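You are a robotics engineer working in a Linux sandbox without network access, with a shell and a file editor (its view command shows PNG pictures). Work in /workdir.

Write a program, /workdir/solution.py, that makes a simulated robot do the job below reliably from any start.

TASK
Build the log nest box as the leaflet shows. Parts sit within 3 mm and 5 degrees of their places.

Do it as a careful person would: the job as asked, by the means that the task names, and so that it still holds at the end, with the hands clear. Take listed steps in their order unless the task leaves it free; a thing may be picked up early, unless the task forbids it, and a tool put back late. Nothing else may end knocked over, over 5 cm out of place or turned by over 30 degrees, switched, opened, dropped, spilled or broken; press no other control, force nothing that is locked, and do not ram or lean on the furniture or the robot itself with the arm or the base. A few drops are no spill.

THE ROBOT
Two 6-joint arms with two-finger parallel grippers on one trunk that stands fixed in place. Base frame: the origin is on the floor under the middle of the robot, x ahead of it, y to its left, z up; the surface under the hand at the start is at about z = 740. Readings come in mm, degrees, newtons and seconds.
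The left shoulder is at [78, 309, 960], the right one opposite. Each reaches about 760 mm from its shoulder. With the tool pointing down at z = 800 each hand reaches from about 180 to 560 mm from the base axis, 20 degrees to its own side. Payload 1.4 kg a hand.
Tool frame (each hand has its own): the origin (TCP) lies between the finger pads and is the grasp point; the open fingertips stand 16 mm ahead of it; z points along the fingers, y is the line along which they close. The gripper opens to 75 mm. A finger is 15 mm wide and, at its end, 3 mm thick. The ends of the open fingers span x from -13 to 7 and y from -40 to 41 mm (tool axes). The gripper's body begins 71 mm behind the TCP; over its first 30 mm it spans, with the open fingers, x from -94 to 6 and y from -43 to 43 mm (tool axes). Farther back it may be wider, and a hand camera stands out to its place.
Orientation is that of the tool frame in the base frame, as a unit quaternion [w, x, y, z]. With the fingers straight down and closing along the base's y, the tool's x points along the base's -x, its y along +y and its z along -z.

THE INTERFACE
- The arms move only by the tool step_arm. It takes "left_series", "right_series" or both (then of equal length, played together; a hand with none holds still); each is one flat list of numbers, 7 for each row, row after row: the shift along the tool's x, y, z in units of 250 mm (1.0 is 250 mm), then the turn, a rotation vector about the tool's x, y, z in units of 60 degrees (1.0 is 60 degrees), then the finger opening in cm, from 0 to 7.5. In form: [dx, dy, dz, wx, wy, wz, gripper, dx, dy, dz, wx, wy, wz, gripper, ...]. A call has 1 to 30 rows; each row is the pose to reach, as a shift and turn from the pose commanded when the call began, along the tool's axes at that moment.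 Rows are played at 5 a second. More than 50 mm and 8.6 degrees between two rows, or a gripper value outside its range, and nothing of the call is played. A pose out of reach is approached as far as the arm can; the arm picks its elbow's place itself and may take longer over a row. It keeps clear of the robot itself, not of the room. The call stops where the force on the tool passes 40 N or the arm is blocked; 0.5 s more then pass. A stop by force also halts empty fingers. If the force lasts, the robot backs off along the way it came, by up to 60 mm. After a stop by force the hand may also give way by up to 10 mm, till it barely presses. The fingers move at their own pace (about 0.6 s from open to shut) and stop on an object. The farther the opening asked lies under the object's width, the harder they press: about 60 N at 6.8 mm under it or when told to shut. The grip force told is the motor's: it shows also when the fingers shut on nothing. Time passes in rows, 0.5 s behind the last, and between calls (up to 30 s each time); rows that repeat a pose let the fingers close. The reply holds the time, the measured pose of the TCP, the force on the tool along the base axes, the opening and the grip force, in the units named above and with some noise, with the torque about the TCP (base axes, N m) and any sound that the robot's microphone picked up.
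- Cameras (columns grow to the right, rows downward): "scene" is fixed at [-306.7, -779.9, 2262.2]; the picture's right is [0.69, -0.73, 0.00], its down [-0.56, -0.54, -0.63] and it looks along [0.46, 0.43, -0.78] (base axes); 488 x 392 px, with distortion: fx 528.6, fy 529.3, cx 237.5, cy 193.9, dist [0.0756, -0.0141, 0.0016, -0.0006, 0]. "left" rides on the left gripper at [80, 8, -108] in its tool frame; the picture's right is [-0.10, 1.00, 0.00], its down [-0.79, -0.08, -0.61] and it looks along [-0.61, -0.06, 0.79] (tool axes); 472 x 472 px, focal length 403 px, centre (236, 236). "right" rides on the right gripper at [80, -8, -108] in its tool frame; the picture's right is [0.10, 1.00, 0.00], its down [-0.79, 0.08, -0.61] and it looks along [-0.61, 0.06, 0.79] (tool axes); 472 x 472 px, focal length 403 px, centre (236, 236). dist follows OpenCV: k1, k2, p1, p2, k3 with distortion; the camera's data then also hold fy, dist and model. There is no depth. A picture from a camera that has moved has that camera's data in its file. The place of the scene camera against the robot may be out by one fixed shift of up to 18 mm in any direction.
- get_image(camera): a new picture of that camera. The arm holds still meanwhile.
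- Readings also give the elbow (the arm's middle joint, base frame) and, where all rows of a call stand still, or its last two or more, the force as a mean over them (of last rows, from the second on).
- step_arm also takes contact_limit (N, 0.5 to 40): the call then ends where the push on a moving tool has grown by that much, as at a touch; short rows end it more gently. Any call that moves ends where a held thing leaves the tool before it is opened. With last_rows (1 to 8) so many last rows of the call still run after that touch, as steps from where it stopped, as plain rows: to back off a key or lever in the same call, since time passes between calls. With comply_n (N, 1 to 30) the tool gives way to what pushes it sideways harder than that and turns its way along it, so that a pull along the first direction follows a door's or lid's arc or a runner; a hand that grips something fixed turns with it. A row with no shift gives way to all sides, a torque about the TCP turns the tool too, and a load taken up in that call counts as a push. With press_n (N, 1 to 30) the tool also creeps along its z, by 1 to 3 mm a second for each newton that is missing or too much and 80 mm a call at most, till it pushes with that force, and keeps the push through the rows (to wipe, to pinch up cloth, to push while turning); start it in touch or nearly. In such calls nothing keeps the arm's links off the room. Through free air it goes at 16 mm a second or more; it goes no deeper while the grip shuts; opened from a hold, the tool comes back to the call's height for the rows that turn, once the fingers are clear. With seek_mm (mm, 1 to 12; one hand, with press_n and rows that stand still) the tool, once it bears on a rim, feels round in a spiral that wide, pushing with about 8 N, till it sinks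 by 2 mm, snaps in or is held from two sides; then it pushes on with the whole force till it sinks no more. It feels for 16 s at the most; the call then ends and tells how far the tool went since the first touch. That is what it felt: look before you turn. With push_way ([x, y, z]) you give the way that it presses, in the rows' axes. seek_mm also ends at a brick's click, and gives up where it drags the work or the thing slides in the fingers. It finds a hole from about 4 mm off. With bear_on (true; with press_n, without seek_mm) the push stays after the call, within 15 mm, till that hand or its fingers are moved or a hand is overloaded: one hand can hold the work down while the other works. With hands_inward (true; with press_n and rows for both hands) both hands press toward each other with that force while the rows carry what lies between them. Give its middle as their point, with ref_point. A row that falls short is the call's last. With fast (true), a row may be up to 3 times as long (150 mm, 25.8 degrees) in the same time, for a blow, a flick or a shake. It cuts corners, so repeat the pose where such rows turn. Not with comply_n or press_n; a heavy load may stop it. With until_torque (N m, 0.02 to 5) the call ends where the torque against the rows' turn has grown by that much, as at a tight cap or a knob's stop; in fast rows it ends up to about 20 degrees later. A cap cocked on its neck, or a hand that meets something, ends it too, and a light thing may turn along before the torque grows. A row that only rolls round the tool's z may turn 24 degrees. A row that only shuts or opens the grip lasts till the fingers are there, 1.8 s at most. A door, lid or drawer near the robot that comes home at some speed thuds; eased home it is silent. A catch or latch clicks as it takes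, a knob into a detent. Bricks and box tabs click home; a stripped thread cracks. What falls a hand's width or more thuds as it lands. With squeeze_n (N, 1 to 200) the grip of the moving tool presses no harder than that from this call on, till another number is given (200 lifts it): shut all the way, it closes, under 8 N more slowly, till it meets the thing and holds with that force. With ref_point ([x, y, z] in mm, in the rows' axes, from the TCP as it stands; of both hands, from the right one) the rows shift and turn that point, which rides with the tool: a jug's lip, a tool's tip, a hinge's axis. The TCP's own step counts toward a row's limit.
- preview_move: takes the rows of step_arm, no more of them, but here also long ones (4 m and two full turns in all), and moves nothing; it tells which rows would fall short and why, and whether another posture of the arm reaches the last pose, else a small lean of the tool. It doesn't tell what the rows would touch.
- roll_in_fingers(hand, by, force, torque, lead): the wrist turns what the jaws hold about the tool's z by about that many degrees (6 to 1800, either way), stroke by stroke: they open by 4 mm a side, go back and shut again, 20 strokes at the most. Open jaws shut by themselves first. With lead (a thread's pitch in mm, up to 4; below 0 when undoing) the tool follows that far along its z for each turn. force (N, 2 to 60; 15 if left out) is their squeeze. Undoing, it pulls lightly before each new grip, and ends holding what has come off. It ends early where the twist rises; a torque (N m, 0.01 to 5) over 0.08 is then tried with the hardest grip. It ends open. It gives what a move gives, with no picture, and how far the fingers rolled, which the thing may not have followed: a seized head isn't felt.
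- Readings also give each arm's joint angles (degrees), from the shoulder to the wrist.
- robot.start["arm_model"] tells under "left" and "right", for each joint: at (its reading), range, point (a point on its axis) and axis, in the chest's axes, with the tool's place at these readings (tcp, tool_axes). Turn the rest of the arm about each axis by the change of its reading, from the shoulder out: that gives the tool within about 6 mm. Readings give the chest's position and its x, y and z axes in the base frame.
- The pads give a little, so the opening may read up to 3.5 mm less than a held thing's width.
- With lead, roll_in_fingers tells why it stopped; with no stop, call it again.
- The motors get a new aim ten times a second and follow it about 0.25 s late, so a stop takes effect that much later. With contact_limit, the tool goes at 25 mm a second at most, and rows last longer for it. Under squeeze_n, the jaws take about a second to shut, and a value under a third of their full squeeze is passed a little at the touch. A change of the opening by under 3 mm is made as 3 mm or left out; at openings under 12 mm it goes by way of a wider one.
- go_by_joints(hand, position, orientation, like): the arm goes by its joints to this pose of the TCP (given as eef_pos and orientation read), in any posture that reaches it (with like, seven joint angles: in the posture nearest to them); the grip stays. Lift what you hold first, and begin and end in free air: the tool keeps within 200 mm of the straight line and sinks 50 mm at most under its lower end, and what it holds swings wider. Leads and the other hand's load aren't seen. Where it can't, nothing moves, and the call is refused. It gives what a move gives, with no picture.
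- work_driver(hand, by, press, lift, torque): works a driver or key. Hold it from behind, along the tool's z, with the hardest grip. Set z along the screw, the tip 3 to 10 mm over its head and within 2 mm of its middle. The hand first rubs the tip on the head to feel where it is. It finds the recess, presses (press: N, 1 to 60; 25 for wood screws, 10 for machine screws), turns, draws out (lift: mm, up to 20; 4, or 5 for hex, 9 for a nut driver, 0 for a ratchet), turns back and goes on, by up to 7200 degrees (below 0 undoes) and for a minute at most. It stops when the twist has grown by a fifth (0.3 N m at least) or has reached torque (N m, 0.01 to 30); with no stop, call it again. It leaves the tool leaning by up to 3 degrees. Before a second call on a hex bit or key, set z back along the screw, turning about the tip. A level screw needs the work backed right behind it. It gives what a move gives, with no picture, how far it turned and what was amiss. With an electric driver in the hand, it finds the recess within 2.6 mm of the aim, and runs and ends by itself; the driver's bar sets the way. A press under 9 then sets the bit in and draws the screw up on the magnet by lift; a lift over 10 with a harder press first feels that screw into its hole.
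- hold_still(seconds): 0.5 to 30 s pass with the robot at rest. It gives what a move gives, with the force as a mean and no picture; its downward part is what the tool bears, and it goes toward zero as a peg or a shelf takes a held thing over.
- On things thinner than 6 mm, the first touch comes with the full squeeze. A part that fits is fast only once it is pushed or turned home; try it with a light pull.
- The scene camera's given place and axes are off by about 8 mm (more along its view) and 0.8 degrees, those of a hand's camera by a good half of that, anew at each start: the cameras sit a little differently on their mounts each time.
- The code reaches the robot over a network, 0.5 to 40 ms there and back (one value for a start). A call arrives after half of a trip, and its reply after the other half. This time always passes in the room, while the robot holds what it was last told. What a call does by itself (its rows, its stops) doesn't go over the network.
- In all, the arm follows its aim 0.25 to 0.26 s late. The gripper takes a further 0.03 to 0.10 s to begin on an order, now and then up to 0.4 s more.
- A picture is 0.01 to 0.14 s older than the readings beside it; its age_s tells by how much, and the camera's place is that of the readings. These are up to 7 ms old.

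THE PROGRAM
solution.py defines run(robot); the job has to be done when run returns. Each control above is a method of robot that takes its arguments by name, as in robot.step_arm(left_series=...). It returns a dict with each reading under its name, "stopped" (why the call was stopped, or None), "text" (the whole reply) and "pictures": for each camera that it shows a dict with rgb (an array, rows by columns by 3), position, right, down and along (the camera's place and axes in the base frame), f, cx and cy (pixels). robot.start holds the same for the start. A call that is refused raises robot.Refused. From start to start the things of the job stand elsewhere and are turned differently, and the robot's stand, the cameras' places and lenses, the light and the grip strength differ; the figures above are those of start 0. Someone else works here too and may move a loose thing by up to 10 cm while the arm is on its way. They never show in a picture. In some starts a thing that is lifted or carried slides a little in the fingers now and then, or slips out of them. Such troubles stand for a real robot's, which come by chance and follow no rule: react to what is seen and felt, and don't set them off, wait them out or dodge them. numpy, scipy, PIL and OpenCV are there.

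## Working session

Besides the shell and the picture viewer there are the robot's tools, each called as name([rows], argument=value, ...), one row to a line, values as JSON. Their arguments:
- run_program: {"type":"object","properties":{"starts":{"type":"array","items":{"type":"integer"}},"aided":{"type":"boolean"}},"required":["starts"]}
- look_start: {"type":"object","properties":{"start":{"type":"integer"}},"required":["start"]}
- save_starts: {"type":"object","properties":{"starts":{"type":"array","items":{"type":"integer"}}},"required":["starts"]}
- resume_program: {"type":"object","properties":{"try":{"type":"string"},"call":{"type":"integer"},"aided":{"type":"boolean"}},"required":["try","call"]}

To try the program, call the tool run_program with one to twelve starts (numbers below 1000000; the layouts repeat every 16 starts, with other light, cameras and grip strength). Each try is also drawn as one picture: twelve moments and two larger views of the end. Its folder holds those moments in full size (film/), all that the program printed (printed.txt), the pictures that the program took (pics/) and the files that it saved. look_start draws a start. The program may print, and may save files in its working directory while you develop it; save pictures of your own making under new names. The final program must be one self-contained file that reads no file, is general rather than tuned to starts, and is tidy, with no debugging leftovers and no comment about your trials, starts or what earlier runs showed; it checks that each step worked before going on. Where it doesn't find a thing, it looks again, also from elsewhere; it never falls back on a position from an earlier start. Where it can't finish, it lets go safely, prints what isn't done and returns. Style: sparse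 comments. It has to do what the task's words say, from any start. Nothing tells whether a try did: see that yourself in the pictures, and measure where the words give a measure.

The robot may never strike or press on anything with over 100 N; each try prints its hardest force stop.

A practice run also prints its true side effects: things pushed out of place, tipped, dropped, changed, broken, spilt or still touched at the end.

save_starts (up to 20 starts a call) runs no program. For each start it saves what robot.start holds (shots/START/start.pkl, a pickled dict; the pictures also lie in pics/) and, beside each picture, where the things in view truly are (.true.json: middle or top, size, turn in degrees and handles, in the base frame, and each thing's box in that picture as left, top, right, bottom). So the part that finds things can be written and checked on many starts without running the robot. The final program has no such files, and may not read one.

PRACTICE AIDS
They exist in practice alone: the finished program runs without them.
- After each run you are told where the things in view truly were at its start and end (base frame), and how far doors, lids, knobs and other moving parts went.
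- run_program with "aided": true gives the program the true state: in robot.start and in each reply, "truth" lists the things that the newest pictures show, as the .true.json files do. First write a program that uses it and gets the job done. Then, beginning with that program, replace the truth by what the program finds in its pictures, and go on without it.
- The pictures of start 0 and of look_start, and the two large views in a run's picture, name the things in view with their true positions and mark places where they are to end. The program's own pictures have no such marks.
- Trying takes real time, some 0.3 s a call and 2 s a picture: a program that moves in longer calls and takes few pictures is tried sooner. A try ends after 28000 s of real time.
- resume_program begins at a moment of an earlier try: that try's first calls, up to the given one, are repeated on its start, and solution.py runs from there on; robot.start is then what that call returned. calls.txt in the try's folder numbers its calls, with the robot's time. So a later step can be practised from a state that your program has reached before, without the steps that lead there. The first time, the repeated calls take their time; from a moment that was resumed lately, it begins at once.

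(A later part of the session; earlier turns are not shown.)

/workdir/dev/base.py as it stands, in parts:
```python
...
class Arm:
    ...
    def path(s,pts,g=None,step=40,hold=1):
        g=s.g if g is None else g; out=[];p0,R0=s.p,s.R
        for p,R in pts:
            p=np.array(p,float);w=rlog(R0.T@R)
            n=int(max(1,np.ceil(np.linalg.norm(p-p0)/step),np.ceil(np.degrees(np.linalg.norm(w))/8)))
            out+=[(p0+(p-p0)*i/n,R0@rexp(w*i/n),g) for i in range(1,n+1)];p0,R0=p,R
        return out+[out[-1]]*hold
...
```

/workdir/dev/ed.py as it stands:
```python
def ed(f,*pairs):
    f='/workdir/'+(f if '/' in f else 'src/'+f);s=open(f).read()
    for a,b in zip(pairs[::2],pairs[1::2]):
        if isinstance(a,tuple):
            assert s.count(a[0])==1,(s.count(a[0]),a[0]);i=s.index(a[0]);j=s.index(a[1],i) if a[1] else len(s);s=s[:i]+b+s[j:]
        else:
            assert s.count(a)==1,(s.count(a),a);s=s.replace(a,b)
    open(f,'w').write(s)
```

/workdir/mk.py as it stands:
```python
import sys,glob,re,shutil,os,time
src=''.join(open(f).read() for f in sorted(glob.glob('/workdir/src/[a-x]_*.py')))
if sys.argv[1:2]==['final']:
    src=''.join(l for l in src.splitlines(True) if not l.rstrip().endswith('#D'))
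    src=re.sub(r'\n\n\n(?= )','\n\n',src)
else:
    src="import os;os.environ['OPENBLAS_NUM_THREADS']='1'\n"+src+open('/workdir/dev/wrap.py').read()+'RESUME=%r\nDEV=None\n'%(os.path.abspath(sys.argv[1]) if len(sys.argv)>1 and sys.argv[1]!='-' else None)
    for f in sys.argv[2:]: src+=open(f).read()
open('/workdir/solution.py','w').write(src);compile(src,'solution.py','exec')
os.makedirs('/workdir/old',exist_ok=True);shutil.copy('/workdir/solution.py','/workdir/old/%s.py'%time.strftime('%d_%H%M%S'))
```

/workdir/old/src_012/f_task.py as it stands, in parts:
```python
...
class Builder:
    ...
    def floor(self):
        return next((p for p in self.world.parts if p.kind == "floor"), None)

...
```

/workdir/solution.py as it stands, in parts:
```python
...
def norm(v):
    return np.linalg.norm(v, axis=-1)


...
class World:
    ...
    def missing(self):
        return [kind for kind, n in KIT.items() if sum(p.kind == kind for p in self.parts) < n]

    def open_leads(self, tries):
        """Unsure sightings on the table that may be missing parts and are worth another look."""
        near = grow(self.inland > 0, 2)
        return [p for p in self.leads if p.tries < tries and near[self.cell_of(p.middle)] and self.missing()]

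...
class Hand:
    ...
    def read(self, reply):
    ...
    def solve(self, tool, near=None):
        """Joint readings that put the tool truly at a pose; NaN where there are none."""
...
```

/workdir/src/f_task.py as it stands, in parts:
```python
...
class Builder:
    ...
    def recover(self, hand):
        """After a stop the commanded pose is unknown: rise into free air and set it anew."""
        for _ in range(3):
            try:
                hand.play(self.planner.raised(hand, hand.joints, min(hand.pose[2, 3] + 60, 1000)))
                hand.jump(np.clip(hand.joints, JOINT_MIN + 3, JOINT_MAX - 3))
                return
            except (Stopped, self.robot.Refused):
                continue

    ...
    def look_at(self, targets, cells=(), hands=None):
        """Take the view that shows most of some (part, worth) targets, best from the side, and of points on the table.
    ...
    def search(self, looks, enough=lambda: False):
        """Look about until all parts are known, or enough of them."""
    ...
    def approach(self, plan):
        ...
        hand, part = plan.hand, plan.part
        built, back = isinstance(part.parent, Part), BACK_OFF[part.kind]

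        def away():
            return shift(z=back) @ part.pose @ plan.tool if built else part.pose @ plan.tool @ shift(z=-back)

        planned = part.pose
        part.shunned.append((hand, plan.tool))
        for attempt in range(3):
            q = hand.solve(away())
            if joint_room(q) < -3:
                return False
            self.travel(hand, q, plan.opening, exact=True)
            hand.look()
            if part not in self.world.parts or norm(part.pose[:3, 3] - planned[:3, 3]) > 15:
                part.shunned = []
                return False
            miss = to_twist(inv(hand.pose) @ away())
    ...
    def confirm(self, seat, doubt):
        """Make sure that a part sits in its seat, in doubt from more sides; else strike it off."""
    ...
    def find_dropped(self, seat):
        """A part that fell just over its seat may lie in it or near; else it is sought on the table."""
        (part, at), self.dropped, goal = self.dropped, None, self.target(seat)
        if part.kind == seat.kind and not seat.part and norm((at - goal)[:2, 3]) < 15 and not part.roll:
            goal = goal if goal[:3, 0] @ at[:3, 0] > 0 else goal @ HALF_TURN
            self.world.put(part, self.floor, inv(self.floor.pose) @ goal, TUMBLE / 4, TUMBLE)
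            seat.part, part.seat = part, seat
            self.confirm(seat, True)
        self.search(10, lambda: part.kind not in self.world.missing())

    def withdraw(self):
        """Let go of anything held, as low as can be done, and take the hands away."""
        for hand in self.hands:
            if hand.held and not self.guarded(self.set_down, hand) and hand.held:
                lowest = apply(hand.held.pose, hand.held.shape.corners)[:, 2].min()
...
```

```bash
cd /workdir && cat src/b_view.py
```

```text
# ---------------------------------------------------------------- pictures

# Outline of a finger as the hand camera sees it: tool x, y outward from its pad, tool z.
FINGER = np.array([[-56.33, 2.57, -42.78], [-7.82, -0.19, 12.49], [6.19, 0.38, 16.25], [6.33, 2.81, 14.73],
                   [6.55, 7.45, -12.39], [6.76, 24.93, -54.9], [6.92, 24.74, -63.97]])
# How well a pixel's colour (columns) agrees with an expected colour (rows).
AGREEMENT = np.array([[1, 0, 0, 0, 0, 0.5], [0, 1, 0.6, 0.1, 0, 0.4], [0, 0.3, 1, 0.5, 0, 0.4],
                      [0, 0, 0.5, 1, 0, 0.3], [0, 0, 0, 0, 1, 0.4]], np.float32)
GAMMA = 2.2
CHROMA = np.array([[-0.28, 0.23], [0.1, -0.25], [0.2, -0.1], [0.55, 0], [-0.38, -0.06]])
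GRIPPER_CHROMA = np.array([-0.05, 0.04])


def chroma_of(rgb):
    level = np.log(np.maximum(rgb, 0) + 4)
    return level[..., [0, 2]] - level[..., 1:2]


class Camera:
    """A hand camera: where it sits on the tool, and its colour cast."""

    def __init__(self, side):
        along, right = np.array([-0.6085, -0.059 * side, 0.7914]), np.array([-0.0965 * side, 0.9953, 0])
        along /= norm(along)
        right -= along * (along @ right)
        right /= norm(right)
        self.side = side
        self.drawing = pose(np.array([right, np.cross(along, right), along]).T, (80, 7.7 * side, -107.7))
        self.mount = self.drawing
        self.cast, self.cast_weight = np.zeros(2), 0

    def colours(self, rgb, gripper):
        """Name each pixel's colour. The cast is guessed from the grey gripper, then learnt from the blue table."""
        chroma = chroma_of(cv2.GaussianBlur(rgb, (0, 0), 0.8))
        if not self.cast_weight:
            self.cast = np.median(chroma[~grow(~gripper, 12)], 0) - GRIPPER_CHROMA
        offsets, cast = chroma[::4, ::4].reshape(-1, 2) - CHROMA[BLUE], self.cast
        for _ in range(2):
            near = offsets[norm(offsets - cast) < 0.14]
            cast = np.median(near, 0) if len(near) else cast
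        if len(near) > 1500:
            self.cast_weight += len(near)
            self.cast = self.cast + (cast - self.cast) * len(near) / self.cast_weight
        u, v = np.moveaxis(chroma - self.cast, 2, 0)
        hue, strength = np.arctan2(-v, u) / RAD, np.hypot(u, v)
        colour = np.full(u.shape, OTHER, np.uint8)
        colour[(v - u > 0.33) & (v > 0.08)] = BLUE
        colour[(hue > 45) & (hue < 115) & (strength > 0.08)] = WOOD
        colour[(hue > 0) & (hue <= 45) & (strength > 0.1)] = BROWN
        colour[(hue > -30) & (hue <= 16) & (strength > 0.32)] = RED
        colour[(u < -0.17) & (v < 0.07)] = GREEN
        return colour

    def finger_edges(self, view, opening, mount):
        lines = []
        for s in (-1, 1):
            outline = (FINGER + [0, opening / 2, 0]) * [1, s, 1]
            lines += zip(outline, outline[1:], (22, 4, 1, 8, 16, 2))
        lines.append((*np.array([[10.22, self.side * (opening / 2 + y), -66.35] for y in (-30, 2)]), 12))
        uv, normal = [], []
        for a, b, n in lines:
            uv.append(view.pixels(apply(inv(mount), a + (b - a) * (np.arange(n)[:, None] + 0.5) / n)))
            d = np.diff(view.pixels(apply(inv(mount), np.array([a, b]))), axis=0)[0]
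            normal += [np.array([d[1], -d[0]]) / norm(d)] * n
        return np.vstack(uv), np.array(normal)

    def calibrate(self, shots):
        """Find the true mount from the fingers' edges in some (view, opening) pairs."""
        spread, x = np.array([2.2, 2.2, 4.5, 0.46, 0.46, 0.46]), np.zeros(6)
        for stage, reach in enumerate((40, 40, 20, 6, 4, 3, 2)):
            rates, strengths = [], []
            for view, opening in shots:
                def edges(at):
                    return self.finger_edges(view, opening, self.drawing @ from_twist(at * spread))
                uv, normal = edges(x)
                rates.append(np.array([((edges(x + 0.1 * e)[0] - uv) * normal).sum(1) * 10 for e in np.eye(6)]).T)
                level = np.log(view.profiles(uv, normal, reach + 1).clip(0) + 25)
                strengths.append(norm(level[:, 4:] - level[:, :-4]) * view.contains(uv)[:, None])
            rate, strength = np.vstack(rates), np.vstack(strengths)
            if stage < 3:
                strength, step = cv2.GaussianBlur(np.minimum(strength, 0.35), (17, 1), 4), np.zeros(6)
                for width in (1, 0.4, 0.15):
                    tries = np.vstack([step, step + RNG.normal(size=(3000, 6)) * width])
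                    where = np.clip((tries @ rate.T + reach) * 2 + 0.5, 0, 4 * reach).astype(int)
                    score = strength[np.arange(len(rate)), where].sum(1) - 0.05 * ((tries + x) ** 2).sum(1)
                    step = tries[score.argmax()]
            else:
                miss, height = peaks(strength, strength[:, 1:-1].argmax(1) + 1)
                weight = np.clip(height / 0.3, 0, 1) * (height > 0.1) / (1 + (4 * miss / reach) ** 2) / (reach / 2) ** 2
                step = np.linalg.solve(rate.T @ (rate * weight[:, None]) + np.eye(6), rate.T @ (weight * miss) - x)
            x = x + step
        self.mount = self.drawing @ from_twist(x * spread)

    def hidden(self, view, opening):
        """The pixels that the gripper covers."""
        outline = np.vstack([1.5 * FINGER[0] - 0.5 * FINGER[1], FINGER, [7, 25, -75]]) + [0, opening / 2, 0]
        rack = np.array([[10.2, opening / 2 + y, z] for y, z in ((-39, -66.3), (25, -66.3), (25, -90), (-39, -90))])
        body = np.array([[0, y, z] for y, z in ((-60, -68), (60, -68), (60, -100), (-60, -100))])
        mask = np.zeros(view.rgb.shape[:2], np.uint8)
        for corners in (outline, outline * [1, -1, 1], rack * [1, self.side, 1], body):
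            cv2.fillPoly(mask, [view.pixels(apply(inv(self.mount), corners)).round().astype(np.int32)], 1)
        return grow(mask, 4)


def grow(mask, radius):
    return cv2.dilate(mask.astype(np.uint8), np.ones((2 * radius + 1,) * 2, np.uint8)) > 0


def opened(mask, rows, columns):
    return cv2.morphologyEx(mask.astype(np.uint8), cv2.MORPH_OPEN, np.ones((rows, columns), np.uint8))


def peaks(strength, index):
    """Offset from the middle, in pixels, and height of one peak in each row of half-pixel steps."""
    rows = np.arange(len(index))
    a, b, c = (strength[rows, index + k] for k in (-1, 0, 1))
    fraction = np.clip(0.5 * (a - c) / (a - 2 * b + c - 1e-9), -1, 1)
    return (index + fraction - (strength.shape[1] - 1) / 2) / 2, b


class Edges:
    """Points on visible edges: their body, place on it, pixel, normal, and the colours on both sides."""

    def __init__(self, **fields):
        self.__dict__.update(fields)

    def __getitem__(self, which):
        return Edges(**{name: values[which] for name, values in vars(self).items()})

    def __len__(self):
        return len(self.body)


class View:
    """One picture. Bodies are given to it as (shape, pose in the camera's frame) pairs."""

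    def __init__(self, picture, camera, opening):
        self.rgb = picture["rgb"].astype(np.float32)
        self.focal, self.middle = picture["f"], np.array([picture["cx"], picture["cy"]]) - 0.5
        self.last = np.array(self.rgb.shape[1::-1]) - 1
        self.hidden = camera.hidden(self, opening)
        self.colour = camera.colours(self.rgb, self.hidden)
        self.hidden[[0, -1]] = self.hidden[:, [0, -1]] = True
        self.maps, self.eye, self.quality = {}, None, 0.0

    def pixels(self, points):
        return points[..., :2] / np.maximum(points[..., 2:], 1) * self.focal + self.middle

    def rays(self, uv):
        return np.c_[(uv - self.middle) / self.focal, np.ones(len(uv))]

    def contains(self, uv):
        return ((uv > 4) & (uv < self.last - 4)).all(-1)

    def lookup(self, image, uv):
        index = np.clip(uv + 0.5, 0, self.last).astype(int)
        return image[index[..., 1], index[..., 0]]

    def shows(self, uv):
        return self.contains(uv) & ~self.lookup(self.hidden, uv)

    def outline(self, bodies, but=None):
        mask = np.zeros(self.colour.shape, np.uint8)
        for shape, m in bodies:
            for colour, corners, _ in shape.pieces:
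                points = apply(m, corners)
                if points[:, 2].min() > 1 and colour != but:
                    cv2.fillConvexPoly(mask, cv2.convexHull(self.pixels(points).round().astype(np.int32)), 1)
        return mask > 0

    def cast(self, uv, bodies):
        """Depth, body, colour and surface normal that each pixel should show."""
        rays, n = self.rays(uv), len(uv)
        depth, owner, colour, normal = np.full(n, 1e5), np.full(n, -1), np.full(n, BLUE), np.zeros((n, 3))

        def within(corners, among):
            box_uv, u, v = self.pixels(corners), uv[among, 0], uv[among, 1]
            (u0, v0), (u1, v1) = box_uv.min(0), box_uv.max(0)
            return among[(u >= u0) & (u <= u1) & (v >= v0) & (v <= v1)]

        for b, (shape, m) in enumerate(bodies):
            near = within(apply(m, shape.corners), np.arange(n))
            for piece_colour, corners, planes in shape.pieces if len(near) else ():
                i = within(apply(m, corners), near)
                facing = planes[:, :3] @ m[:3, :3].T
                slope = facing @ rays[i].T
                t = (facing @ m[:3, 3] - planes[:, 3])[:, None] / (slope + 1e-12)
                entries = np.where(slope < 0, t, -1e9)
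                entry = entries.max(0)
                hit = (entry < np.where(slope < 0, 1e9, t).min(0)) & (entry > 0) & (entry < depth[i])
                j = i[hit]
                depth[j], owner[j], colour[j], normal[j] = entry[hit], b, piece_colour, facing[entries[:, hit].argmax(0)]
        return depth, owner, colour, normal

    def edges(self, bodies, which, step=5.0):
        body, local, ends = [], [], []
        for b in which:
            shape, m = bodies[b]
            seen = ((inv(m)[:3, 3] - shape.edges[:, :1]) * shape.edges[:, 2:]).sum(2).max(1) > 0
            body += [b] * seen.sum()
            local.append(shape.edges[seen, :2])
            ends.append(apply(m, local[-1]))
        body, local, ends = np.array(body, int), np.vstack(local), np.vstack(ends)
        run = np.diff(self.pixels(ends), axis=1)[:, 0]
        length = np.minimum(norm(run), 500) * (ends[..., 2].min(1) > 15)
        step = max(step, length.sum() / 9000)
        count = np.where(length > 4, np.maximum(length / step, 1), 0).astype(int)
        e = np.repeat(np.arange(len(count)), count)
        t = ((np.arange(len(e)) - np.repeat(np.cumsum(count) - count, count) + 0.5) / count[e])[:, None]
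        points = ends[e, 0] * (1 - t) + ends[e, 1] * t
        found = Edges(body=body[e], local=local[e, 0] * (1 - t) + local[e, 1] * t, points=points, uv=self.pixels(points),
                      normal=run[e, ::-1] * [-1, 1] / norm(run[e])[:, None],
                      lengthwise=np.abs(local[e, 0, 0] - local[e, 1, 0]) > 1.5, line=e)
        found = found[self.shows(found.uv)]
        found = found[self.cast(found.uv, bodies)[0] > found.points[:, 2] - 0.4]
        sides = np.array([-1, 1])[:, None, None] * found.normal
        depth, owner, _, facing = self.cast((found.uv + 0.3 * sides).reshape(-1, 2), bodies)
        behind, owner, facing = depth.reshape(2, -1) - found.points[:, 2], owner.reshape(2, -1), facing.reshape(2, -1, 3)
        parallel = (facing[0] * facing[1]).sum(1)
        crease = (owner[0] != owner[1]) | (parallel < 0.9) | (np.abs(((behind[1] - behind[0])[:, None] * facing[0] * self.rays(found.uv)).sum(1)) > 2)
        found = found[(owner == found.body).any(0) & crease]
        sides = np.array([-1, 1])[:, None, None] * found.normal
        _, owner, colour, _ = self.cast((found.uv + 2.5 * sides).reshape(-1, 2), bodies)
        found.owner, found.colour = owner.reshape(2, -1).T, colour.reshape(2, -1).T
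        found.border = found.colour[:, 0] != found.colour[:, 1]
        found.share = np.bincount(found.line)[found.line] ** -0.5 * np.where(found.border, 1, 0.7)
        return found

    def motion(self, points, frame):
        """Pixel motion of points per unit of twist in a frame, both given in the camera's frame."""
        z = points[:, 2]
        rate = np.zeros((len(z), 2, 3))
        rate[:, 0, 0] = rate[:, 1, 1] = 1
        rate[:, :, 2] = -points[:, :2] / z[:, None]
        rate = rate @ frame[:3, :3] * (self.focal / z)[:, None, None]
        return np.concatenate([rate, np.cross(apply(inv(frame), points)[:, None], rate) * RAD], 2)

    def profiles(self, uv, normal, reach):
        offsets, total = np.arange(-reach, reach + 0.01, 0.5)[None, :, None], 0
        for aside in (-1.3, 0, 1.3):
            at = ((uv + aside * normal[:, ::-1] * [1, -1])[:, None] + normal[:, None] * offsets).astype(np.float32)
            total = total + cv2.remap(self.rgb, at[..., 0], at[..., 1], cv2.INTER_CUBIC, borderMode=cv2.BORDER_REPLICATE)
        return total / 3

    def crossings(self, edges, uv, reach):
        """Offsets along each point's normal, and weights that are above zero where an edge crosses there."""
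        profile = self.profiles(uv, edges.normal, reach + 2)
        level = cv2.blur(profile.mean(2), (15, 1))[:, 3:-4, None].clip(0) + 1
        light = profile.clip(0) ** GAMMA
        strength = norm((light[:, 5:-2] - light[:, 2:-5]) / (GAMMA * level ** (GAMMA - 1)))
        expected = CHROMA[edges.colour[:, 1]] - CHROMA[edges.colour[:, 0]]
        chroma = chroma_of(profile)
        change = (chroma[:, 7:] - chroma[:, :-7])[:, 1:-1]
        along = (change * expected[:, None]).sum(2) / ((expected ** 2).sum(1)[:, None] + 1e-9)
        fitting = np.clip(np.where(edges.border[:, None], along / 0.3, 2.2 - norm(change) / 0.22), 0, 1)
        a, b, c = strength[:, :-2], strength[:, 1:-1], strength[:, 2:]
        offsets = (np.arange(b.shape[1]) - (b.shape[1] - 1) / 2 + np.clip(0.5 * (a - c) / (a - 2 * b + c - 1e-9), -1, 1)) / 2
        return offsets, (b >= c) * (b > a) * np.clip((b - 4) / 20, 0, 1) * fitting

    def match(self, edges, uv, reach):
        """Offset along the normal of the picture's edge next to each point, and a weight for it."""
        offsets, weight = self.crossings(edges, uv, reach)
        best = np.arange(len(uv)), (weight * np.exp(-0.5 * (offsets / (0.6 * reach)) ** 2)).argmax(1)
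        return offsets[best], weight[best]

    def lock(self, edges, motion, covariance, start=np.zeros(6), reach=24):
        """Edge matching from many starting points; gives the best twist and its score, with 1 for a perfect fit."""
        keep = np.argsort(-edges.share * RNG.uniform(0.2, 1, len(edges)))[:320]
        edges, motion, root = edges[keep], motion[keep], square_root(covariance)
        uv, across = edges.uv + motion @ start, (motion * edges.normal[:, :, None]).sum(1)
        offsets, weight = self.crossings(edges, uv, reach)
        weight = weight * self.shows(uv[:, None] + offsets[..., None] * edges.normal[:, None]) * edges.share[:, None]
        top = np.arange(len(uv))[:, None], np.argsort(-weight * (1 - np.abs(offsets) / reach / 3))[:, :2 + reach // 3]
        offsets, weight = np.float32(offsets[top] + (across @ start)[:, None]).T[:, None], np.float32(weight[top]).T[:, None]
        rate = across @ root
        squares = (rate[:, :, None] * rate[:, None]).reshape(-1, 36)
        stiffness = (edges.share @ squares).reshape(6, 6) / edges.share.sum()
        best = np.array([np.linalg.lstsq(root, start, rcond=1e-4)[0]])
        for widths in ((reach / 12, reach / 5, reach / 2), (1.5, reach / 6)):
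            spreads = [square_root(np.linalg.inv(np.eye(6) / 2 + stiffness / w ** 2)) for w in widths]
            x = np.vstack([best, *(best[0] + RNG.normal(size=(reach, 6)) @ s.T for s in spreads)])
            for blur in (2.0, 1.5, 1.2, 0.9, 0.9, 0.8):
                miss = offsets - np.float32(x @ rate.T)
                pulls = weight * np.exp(-0.5 * (miss / blur) ** 2)
                score, pulls = pulls.max(0).sum(1) - 0.5 * (x * x).sum(1), pulls / blur ** 2
                best = x[[score.argmax()]]
                x = x + np.linalg.solve(np.eye(6) + (pulls.sum(0) @ squares).reshape(-1, 6, 6),
                                        ((pulls * miss).sum(0) @ rate - x)[..., None])[..., 0]
        return root @ best[0], score.max() / (edges.share.sum() + 5)

    def evidence(self, blur):
        """Blurred maps: five of colour agreement, then four of edge strength by direction."""
        if not self.maps:
            level = np.log(cv2.GaussianBlur(self.rgb, (0, 0), 0.7) + 20)
            dx, dy = cv2.Sobel(level, -1, 1, 0, scale=1 / 8), cv2.Sobel(level, -1, 0, 1, scale=1 / 8)
            xx, xy, yy = (cv2.transform(a * b, np.ones((1, 3))) for a, b in ((dx, dx), (dx, dy), (dy, dy)))
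            slopes = [np.minimum(np.sqrt(np.abs(s)) / 0.07, 1) for s in (xx, (xx + yy) / 2 + xy, yy, (xx + yy) / 2 - xy)]
            self.maps[0] = np.array([*AGREEMENT[:, self.colour], *slopes])
            self.maps[0][:, self.hidden] = np.float32([0.6] * 5 + [0.35] * 4)[:, None]
        if blur not in self.maps:
            self.maps[blur] = np.array([cv2.blur(m, (blur, blur)) for m in self.maps[0]])
        return self.maps[blur]

    def search(self, edges, motion, covariance, tries=400):
        """The twist, out of a Gaussian, under which the edges fit best: a random search, coarse to fine."""
        keep = RNG.permutation(len(edges))[:330]
        edges, motion = edges[keep], motion[keep]
        root = square_root(covariance)
        motion, b = motion @ root, edges.border
        across = (motion * edges.normal[:, :, None]).sum(1)
        stiffness = across.T @ across / len(edges)
        direction = np.round(np.arctan2(edges.normal[:, 1], edges.normal[:, 0]) / RAD / 45).astype(int) % 4
        layer = np.r_[5 + direction, edges.colour[b, 0], edges.colour[b, 1]]
        uv = np.vstack([edges.uv, (edges.uv - 2.5 * edges.normal)[b], (edges.uv + 2.5 * edges.normal)[b]])
        motion = np.vstack([motion, motion[b], motion[b]]).reshape(-1, 6).T.astype(np.float32)
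        best, width = np.zeros(6), 1.3 * np.sqrt(np.linalg.eigvalsh(stiffness)[-1])
        for stage in itertools.count():
            maps = self.evidence(13 if width > 9 else 5 if width > 2.5 else 0)
            weight = np.r_[np.full(len(edges), 0.3 if width > 9 else 1), np.ones(2 * b.sum())]
            spread = np.linalg.cholesky(np.linalg.inv(np.eye(6) * (1 + stage) / 1.7 + stiffness / width ** 2 * (stage > 0)))
            x = np.vstack([best, best + RNG.normal(size=(tries * (3 if width > 9 else 1), 6)) @ spread.T])
            at = uv.astype(np.float32) + (x.astype(np.float32) @ motion).reshape(len(x), -1, 2)
            at = np.clip(at + 0.5, 0, self.last.astype(np.float32)).astype(np.int32)
            score = maps[layer, at[..., 1], at[..., 0]] @ weight / (weight.sum() + 30) - 0.003 * (x * x).sum(1)
            top = np.argsort(-score)[:6]
            top = top[norm((x[top] - x[top[0]]) @ across.T) / np.sqrt(len(edges)) < width]
            best, width = x[top].mean(0), width * 0.45
            if width < 0.5:
                return root @ best

    def refine(self, edges, motion, covariance, start):
        """Robust least squares on the edges; gives the offsets and the normal equations."""
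        rate, x = (motion * edges.normal[:, :, None]).sum(1), start
        for reach in (4, 2.5, 2):
            miss, weight = self.match(edges, edges.uv + motion @ x, reach)
            miss = miss + rate @ x
            for _ in range(2):
                w = weight / (1 + ((miss - rate @ x) / (reach / 3)) ** 2) * np.where(edges.border, 0.6, 0.3)
                information, pull = rate.T @ (rate * w[:, None]), rate.T @ (w * miss)
                x = covariance @ np.linalg.solve(np.eye(len(x)) + information @ covariance, pull)
        edges.good = (np.abs(miss - rate @ x) < 1.3) & (weight > 0.25)
        return x, information, pull

    def agreement(self, edges, moved=0):
        """Per edge point, how well the colours on its two sides agree with those expected."""
        at = (edges.uv + moved)[:, None] + 2.5 * np.array([-1, 1])[:, None] * edges.normal[:, None]
        return np.where(self.shows(at), AGREEMENT[edges.colour, self.lookup(self.colour, at)], np.nan)
```

```bash
cd /workdir && cat > /tmp/e.py <<'EOF'
import sys;sys.path.insert(0,'/workdir/dev')
from ed import ed
ed('f_task.py','''        """A part that fell just over its seat may lie in it or near; else it is sought on the table."""
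''','''        """A part that fell over its seat may lie in it; else it is sought on and round the walls, then on the table."""
''','''            self.confirm(seat, True)
        self.search(10, lambda: part.kind not in self.world.missing())
''','''            self.confirm(seat, True)
        for _ in range(4 if norm((at - self.floor.pose)[:2, 3]) < 200 else 0):
            if part.kind in self.world.missing():
                top = [s.part for s in self.seats if s.part][-2:]
                self.look_at([(p, 1) for p in [self.floor, *top, *self.world.open_leads(3.5)]])
        self.search(10, lambda: part.kind not in self.world.missing())
''')
EOF
python3 /tmp/e.py && python3 mk.py final && wc solution.py && grep -n "note(\|checkpoint\|#D\|_tb\|DBG\|truth" solution.py | head; cat > /tmp/unused.py <<'EOF'
import ast,re,collections
src=open('/workdir/solution.py').read();t=ast.parse(src)
cnt=collections.Counter(re.findall(r'[A-Za-z_]\w*',src))
for n in ast.walk(t):
    if isinstance(n,(ast.FunctionDef,ast.ClassDef)) and cnt[n.name]<2: print('unused def',n.name)
    if isinstance(n,ast.FunctionDef):
        st={x.id for x in ast.walk(n) if isinstance(x,ast.Name) and isinstance(x.ctx,ast.Store)}|{a.arg for a in n.args.args}
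        ld={x.id for x in ast.walk(n) if isinstance(x,ast.Name) and isinstance(x.ctx,ast.Load)}
        u=st-ld-{'_','self'}
        if u: print(n.name,'unused',u)
for n in t.body:
    if isinstance(n,ast.Assign):
        for x in ast.walk(n):
            if isinstance(x,ast.Name) and isinstance(x.ctx,ast.Store) and cnt[x.id]<2: print('unused const',x.id)
ast_st={x.attr for x in ast.walk(t) if isinstance(x,ast.Attribute) and isinstance(x.ctx,ast.Store)}
ast_ld={x.attr for x in ast.walk(t) if isinstance(x,ast.Attribute) and isinstance(x.ctx,ast.Load)}
print('attrs never read',ast_st-ast_ld)
import builtins
defined={x.id for x in ast.walk(t) if isinstance(x,ast.Name) and isinstance(x.ctx,ast.Store)}|{n.name for n in ast.walk(t) if isinstance(n,(ast.FunctionDef,ast.ClassDef))}|{a.arg for a in ast.walk(t) if isinstance(a,ast.arg)}|set(dir(builtins))|{'np','cv2','itertools','Rotation','ConvexHull','reason'}
print('undefined',{x.id for x in ast.walk(t) if isinstance(x,ast.Name)}-defined)
print('longest line',max(map(len,src.splitlines())))
EOF
python3 /tmp/unused.py; df -h /workdir | tail -1; du -sh runs
```

```text
  2323  15146 123665 solution.py
unused def __getitem__
unused def __len__
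approach unused {'attempt'}
attrs never read set()
undefined set()
longest line 170
/dev/vda        252G   28G   54G  35% /
26G	runs
```

```bash
cd /workdir && cat > /tmp/e.py <<'EOF'
import sys;sys.path.insert(0,'/workdir/dev')
from ed import ed
ed('f_task.py','''        for attempt in range(3):
            q = hand.solve(away())''','''        for _ in range(3):
            q = hand.solve(away())''')
EOF
python3 /tmp/e.py && python3 mk.py final && cp -r src old/src_020 && python3 /tmp/unused.py && grep -n -B1 -A3 "^$" solution.py | awk 'BEGIN{c=0} {print}' | head -0; grep -n "ValueError) as reason" -A2 solution.py; awk 'length>150' solution.py | cut -c1-100 | wc -l
```

```text
unused def __getitem__
unused def __len__
attrs never read set()
undefined set()
longest line 170
2030:        except (Stopped, self.robot.Refused, ValueError) as reason:
2031-            for hand in self.hands:
2032-                if not self.still_holds(hand):
2
```

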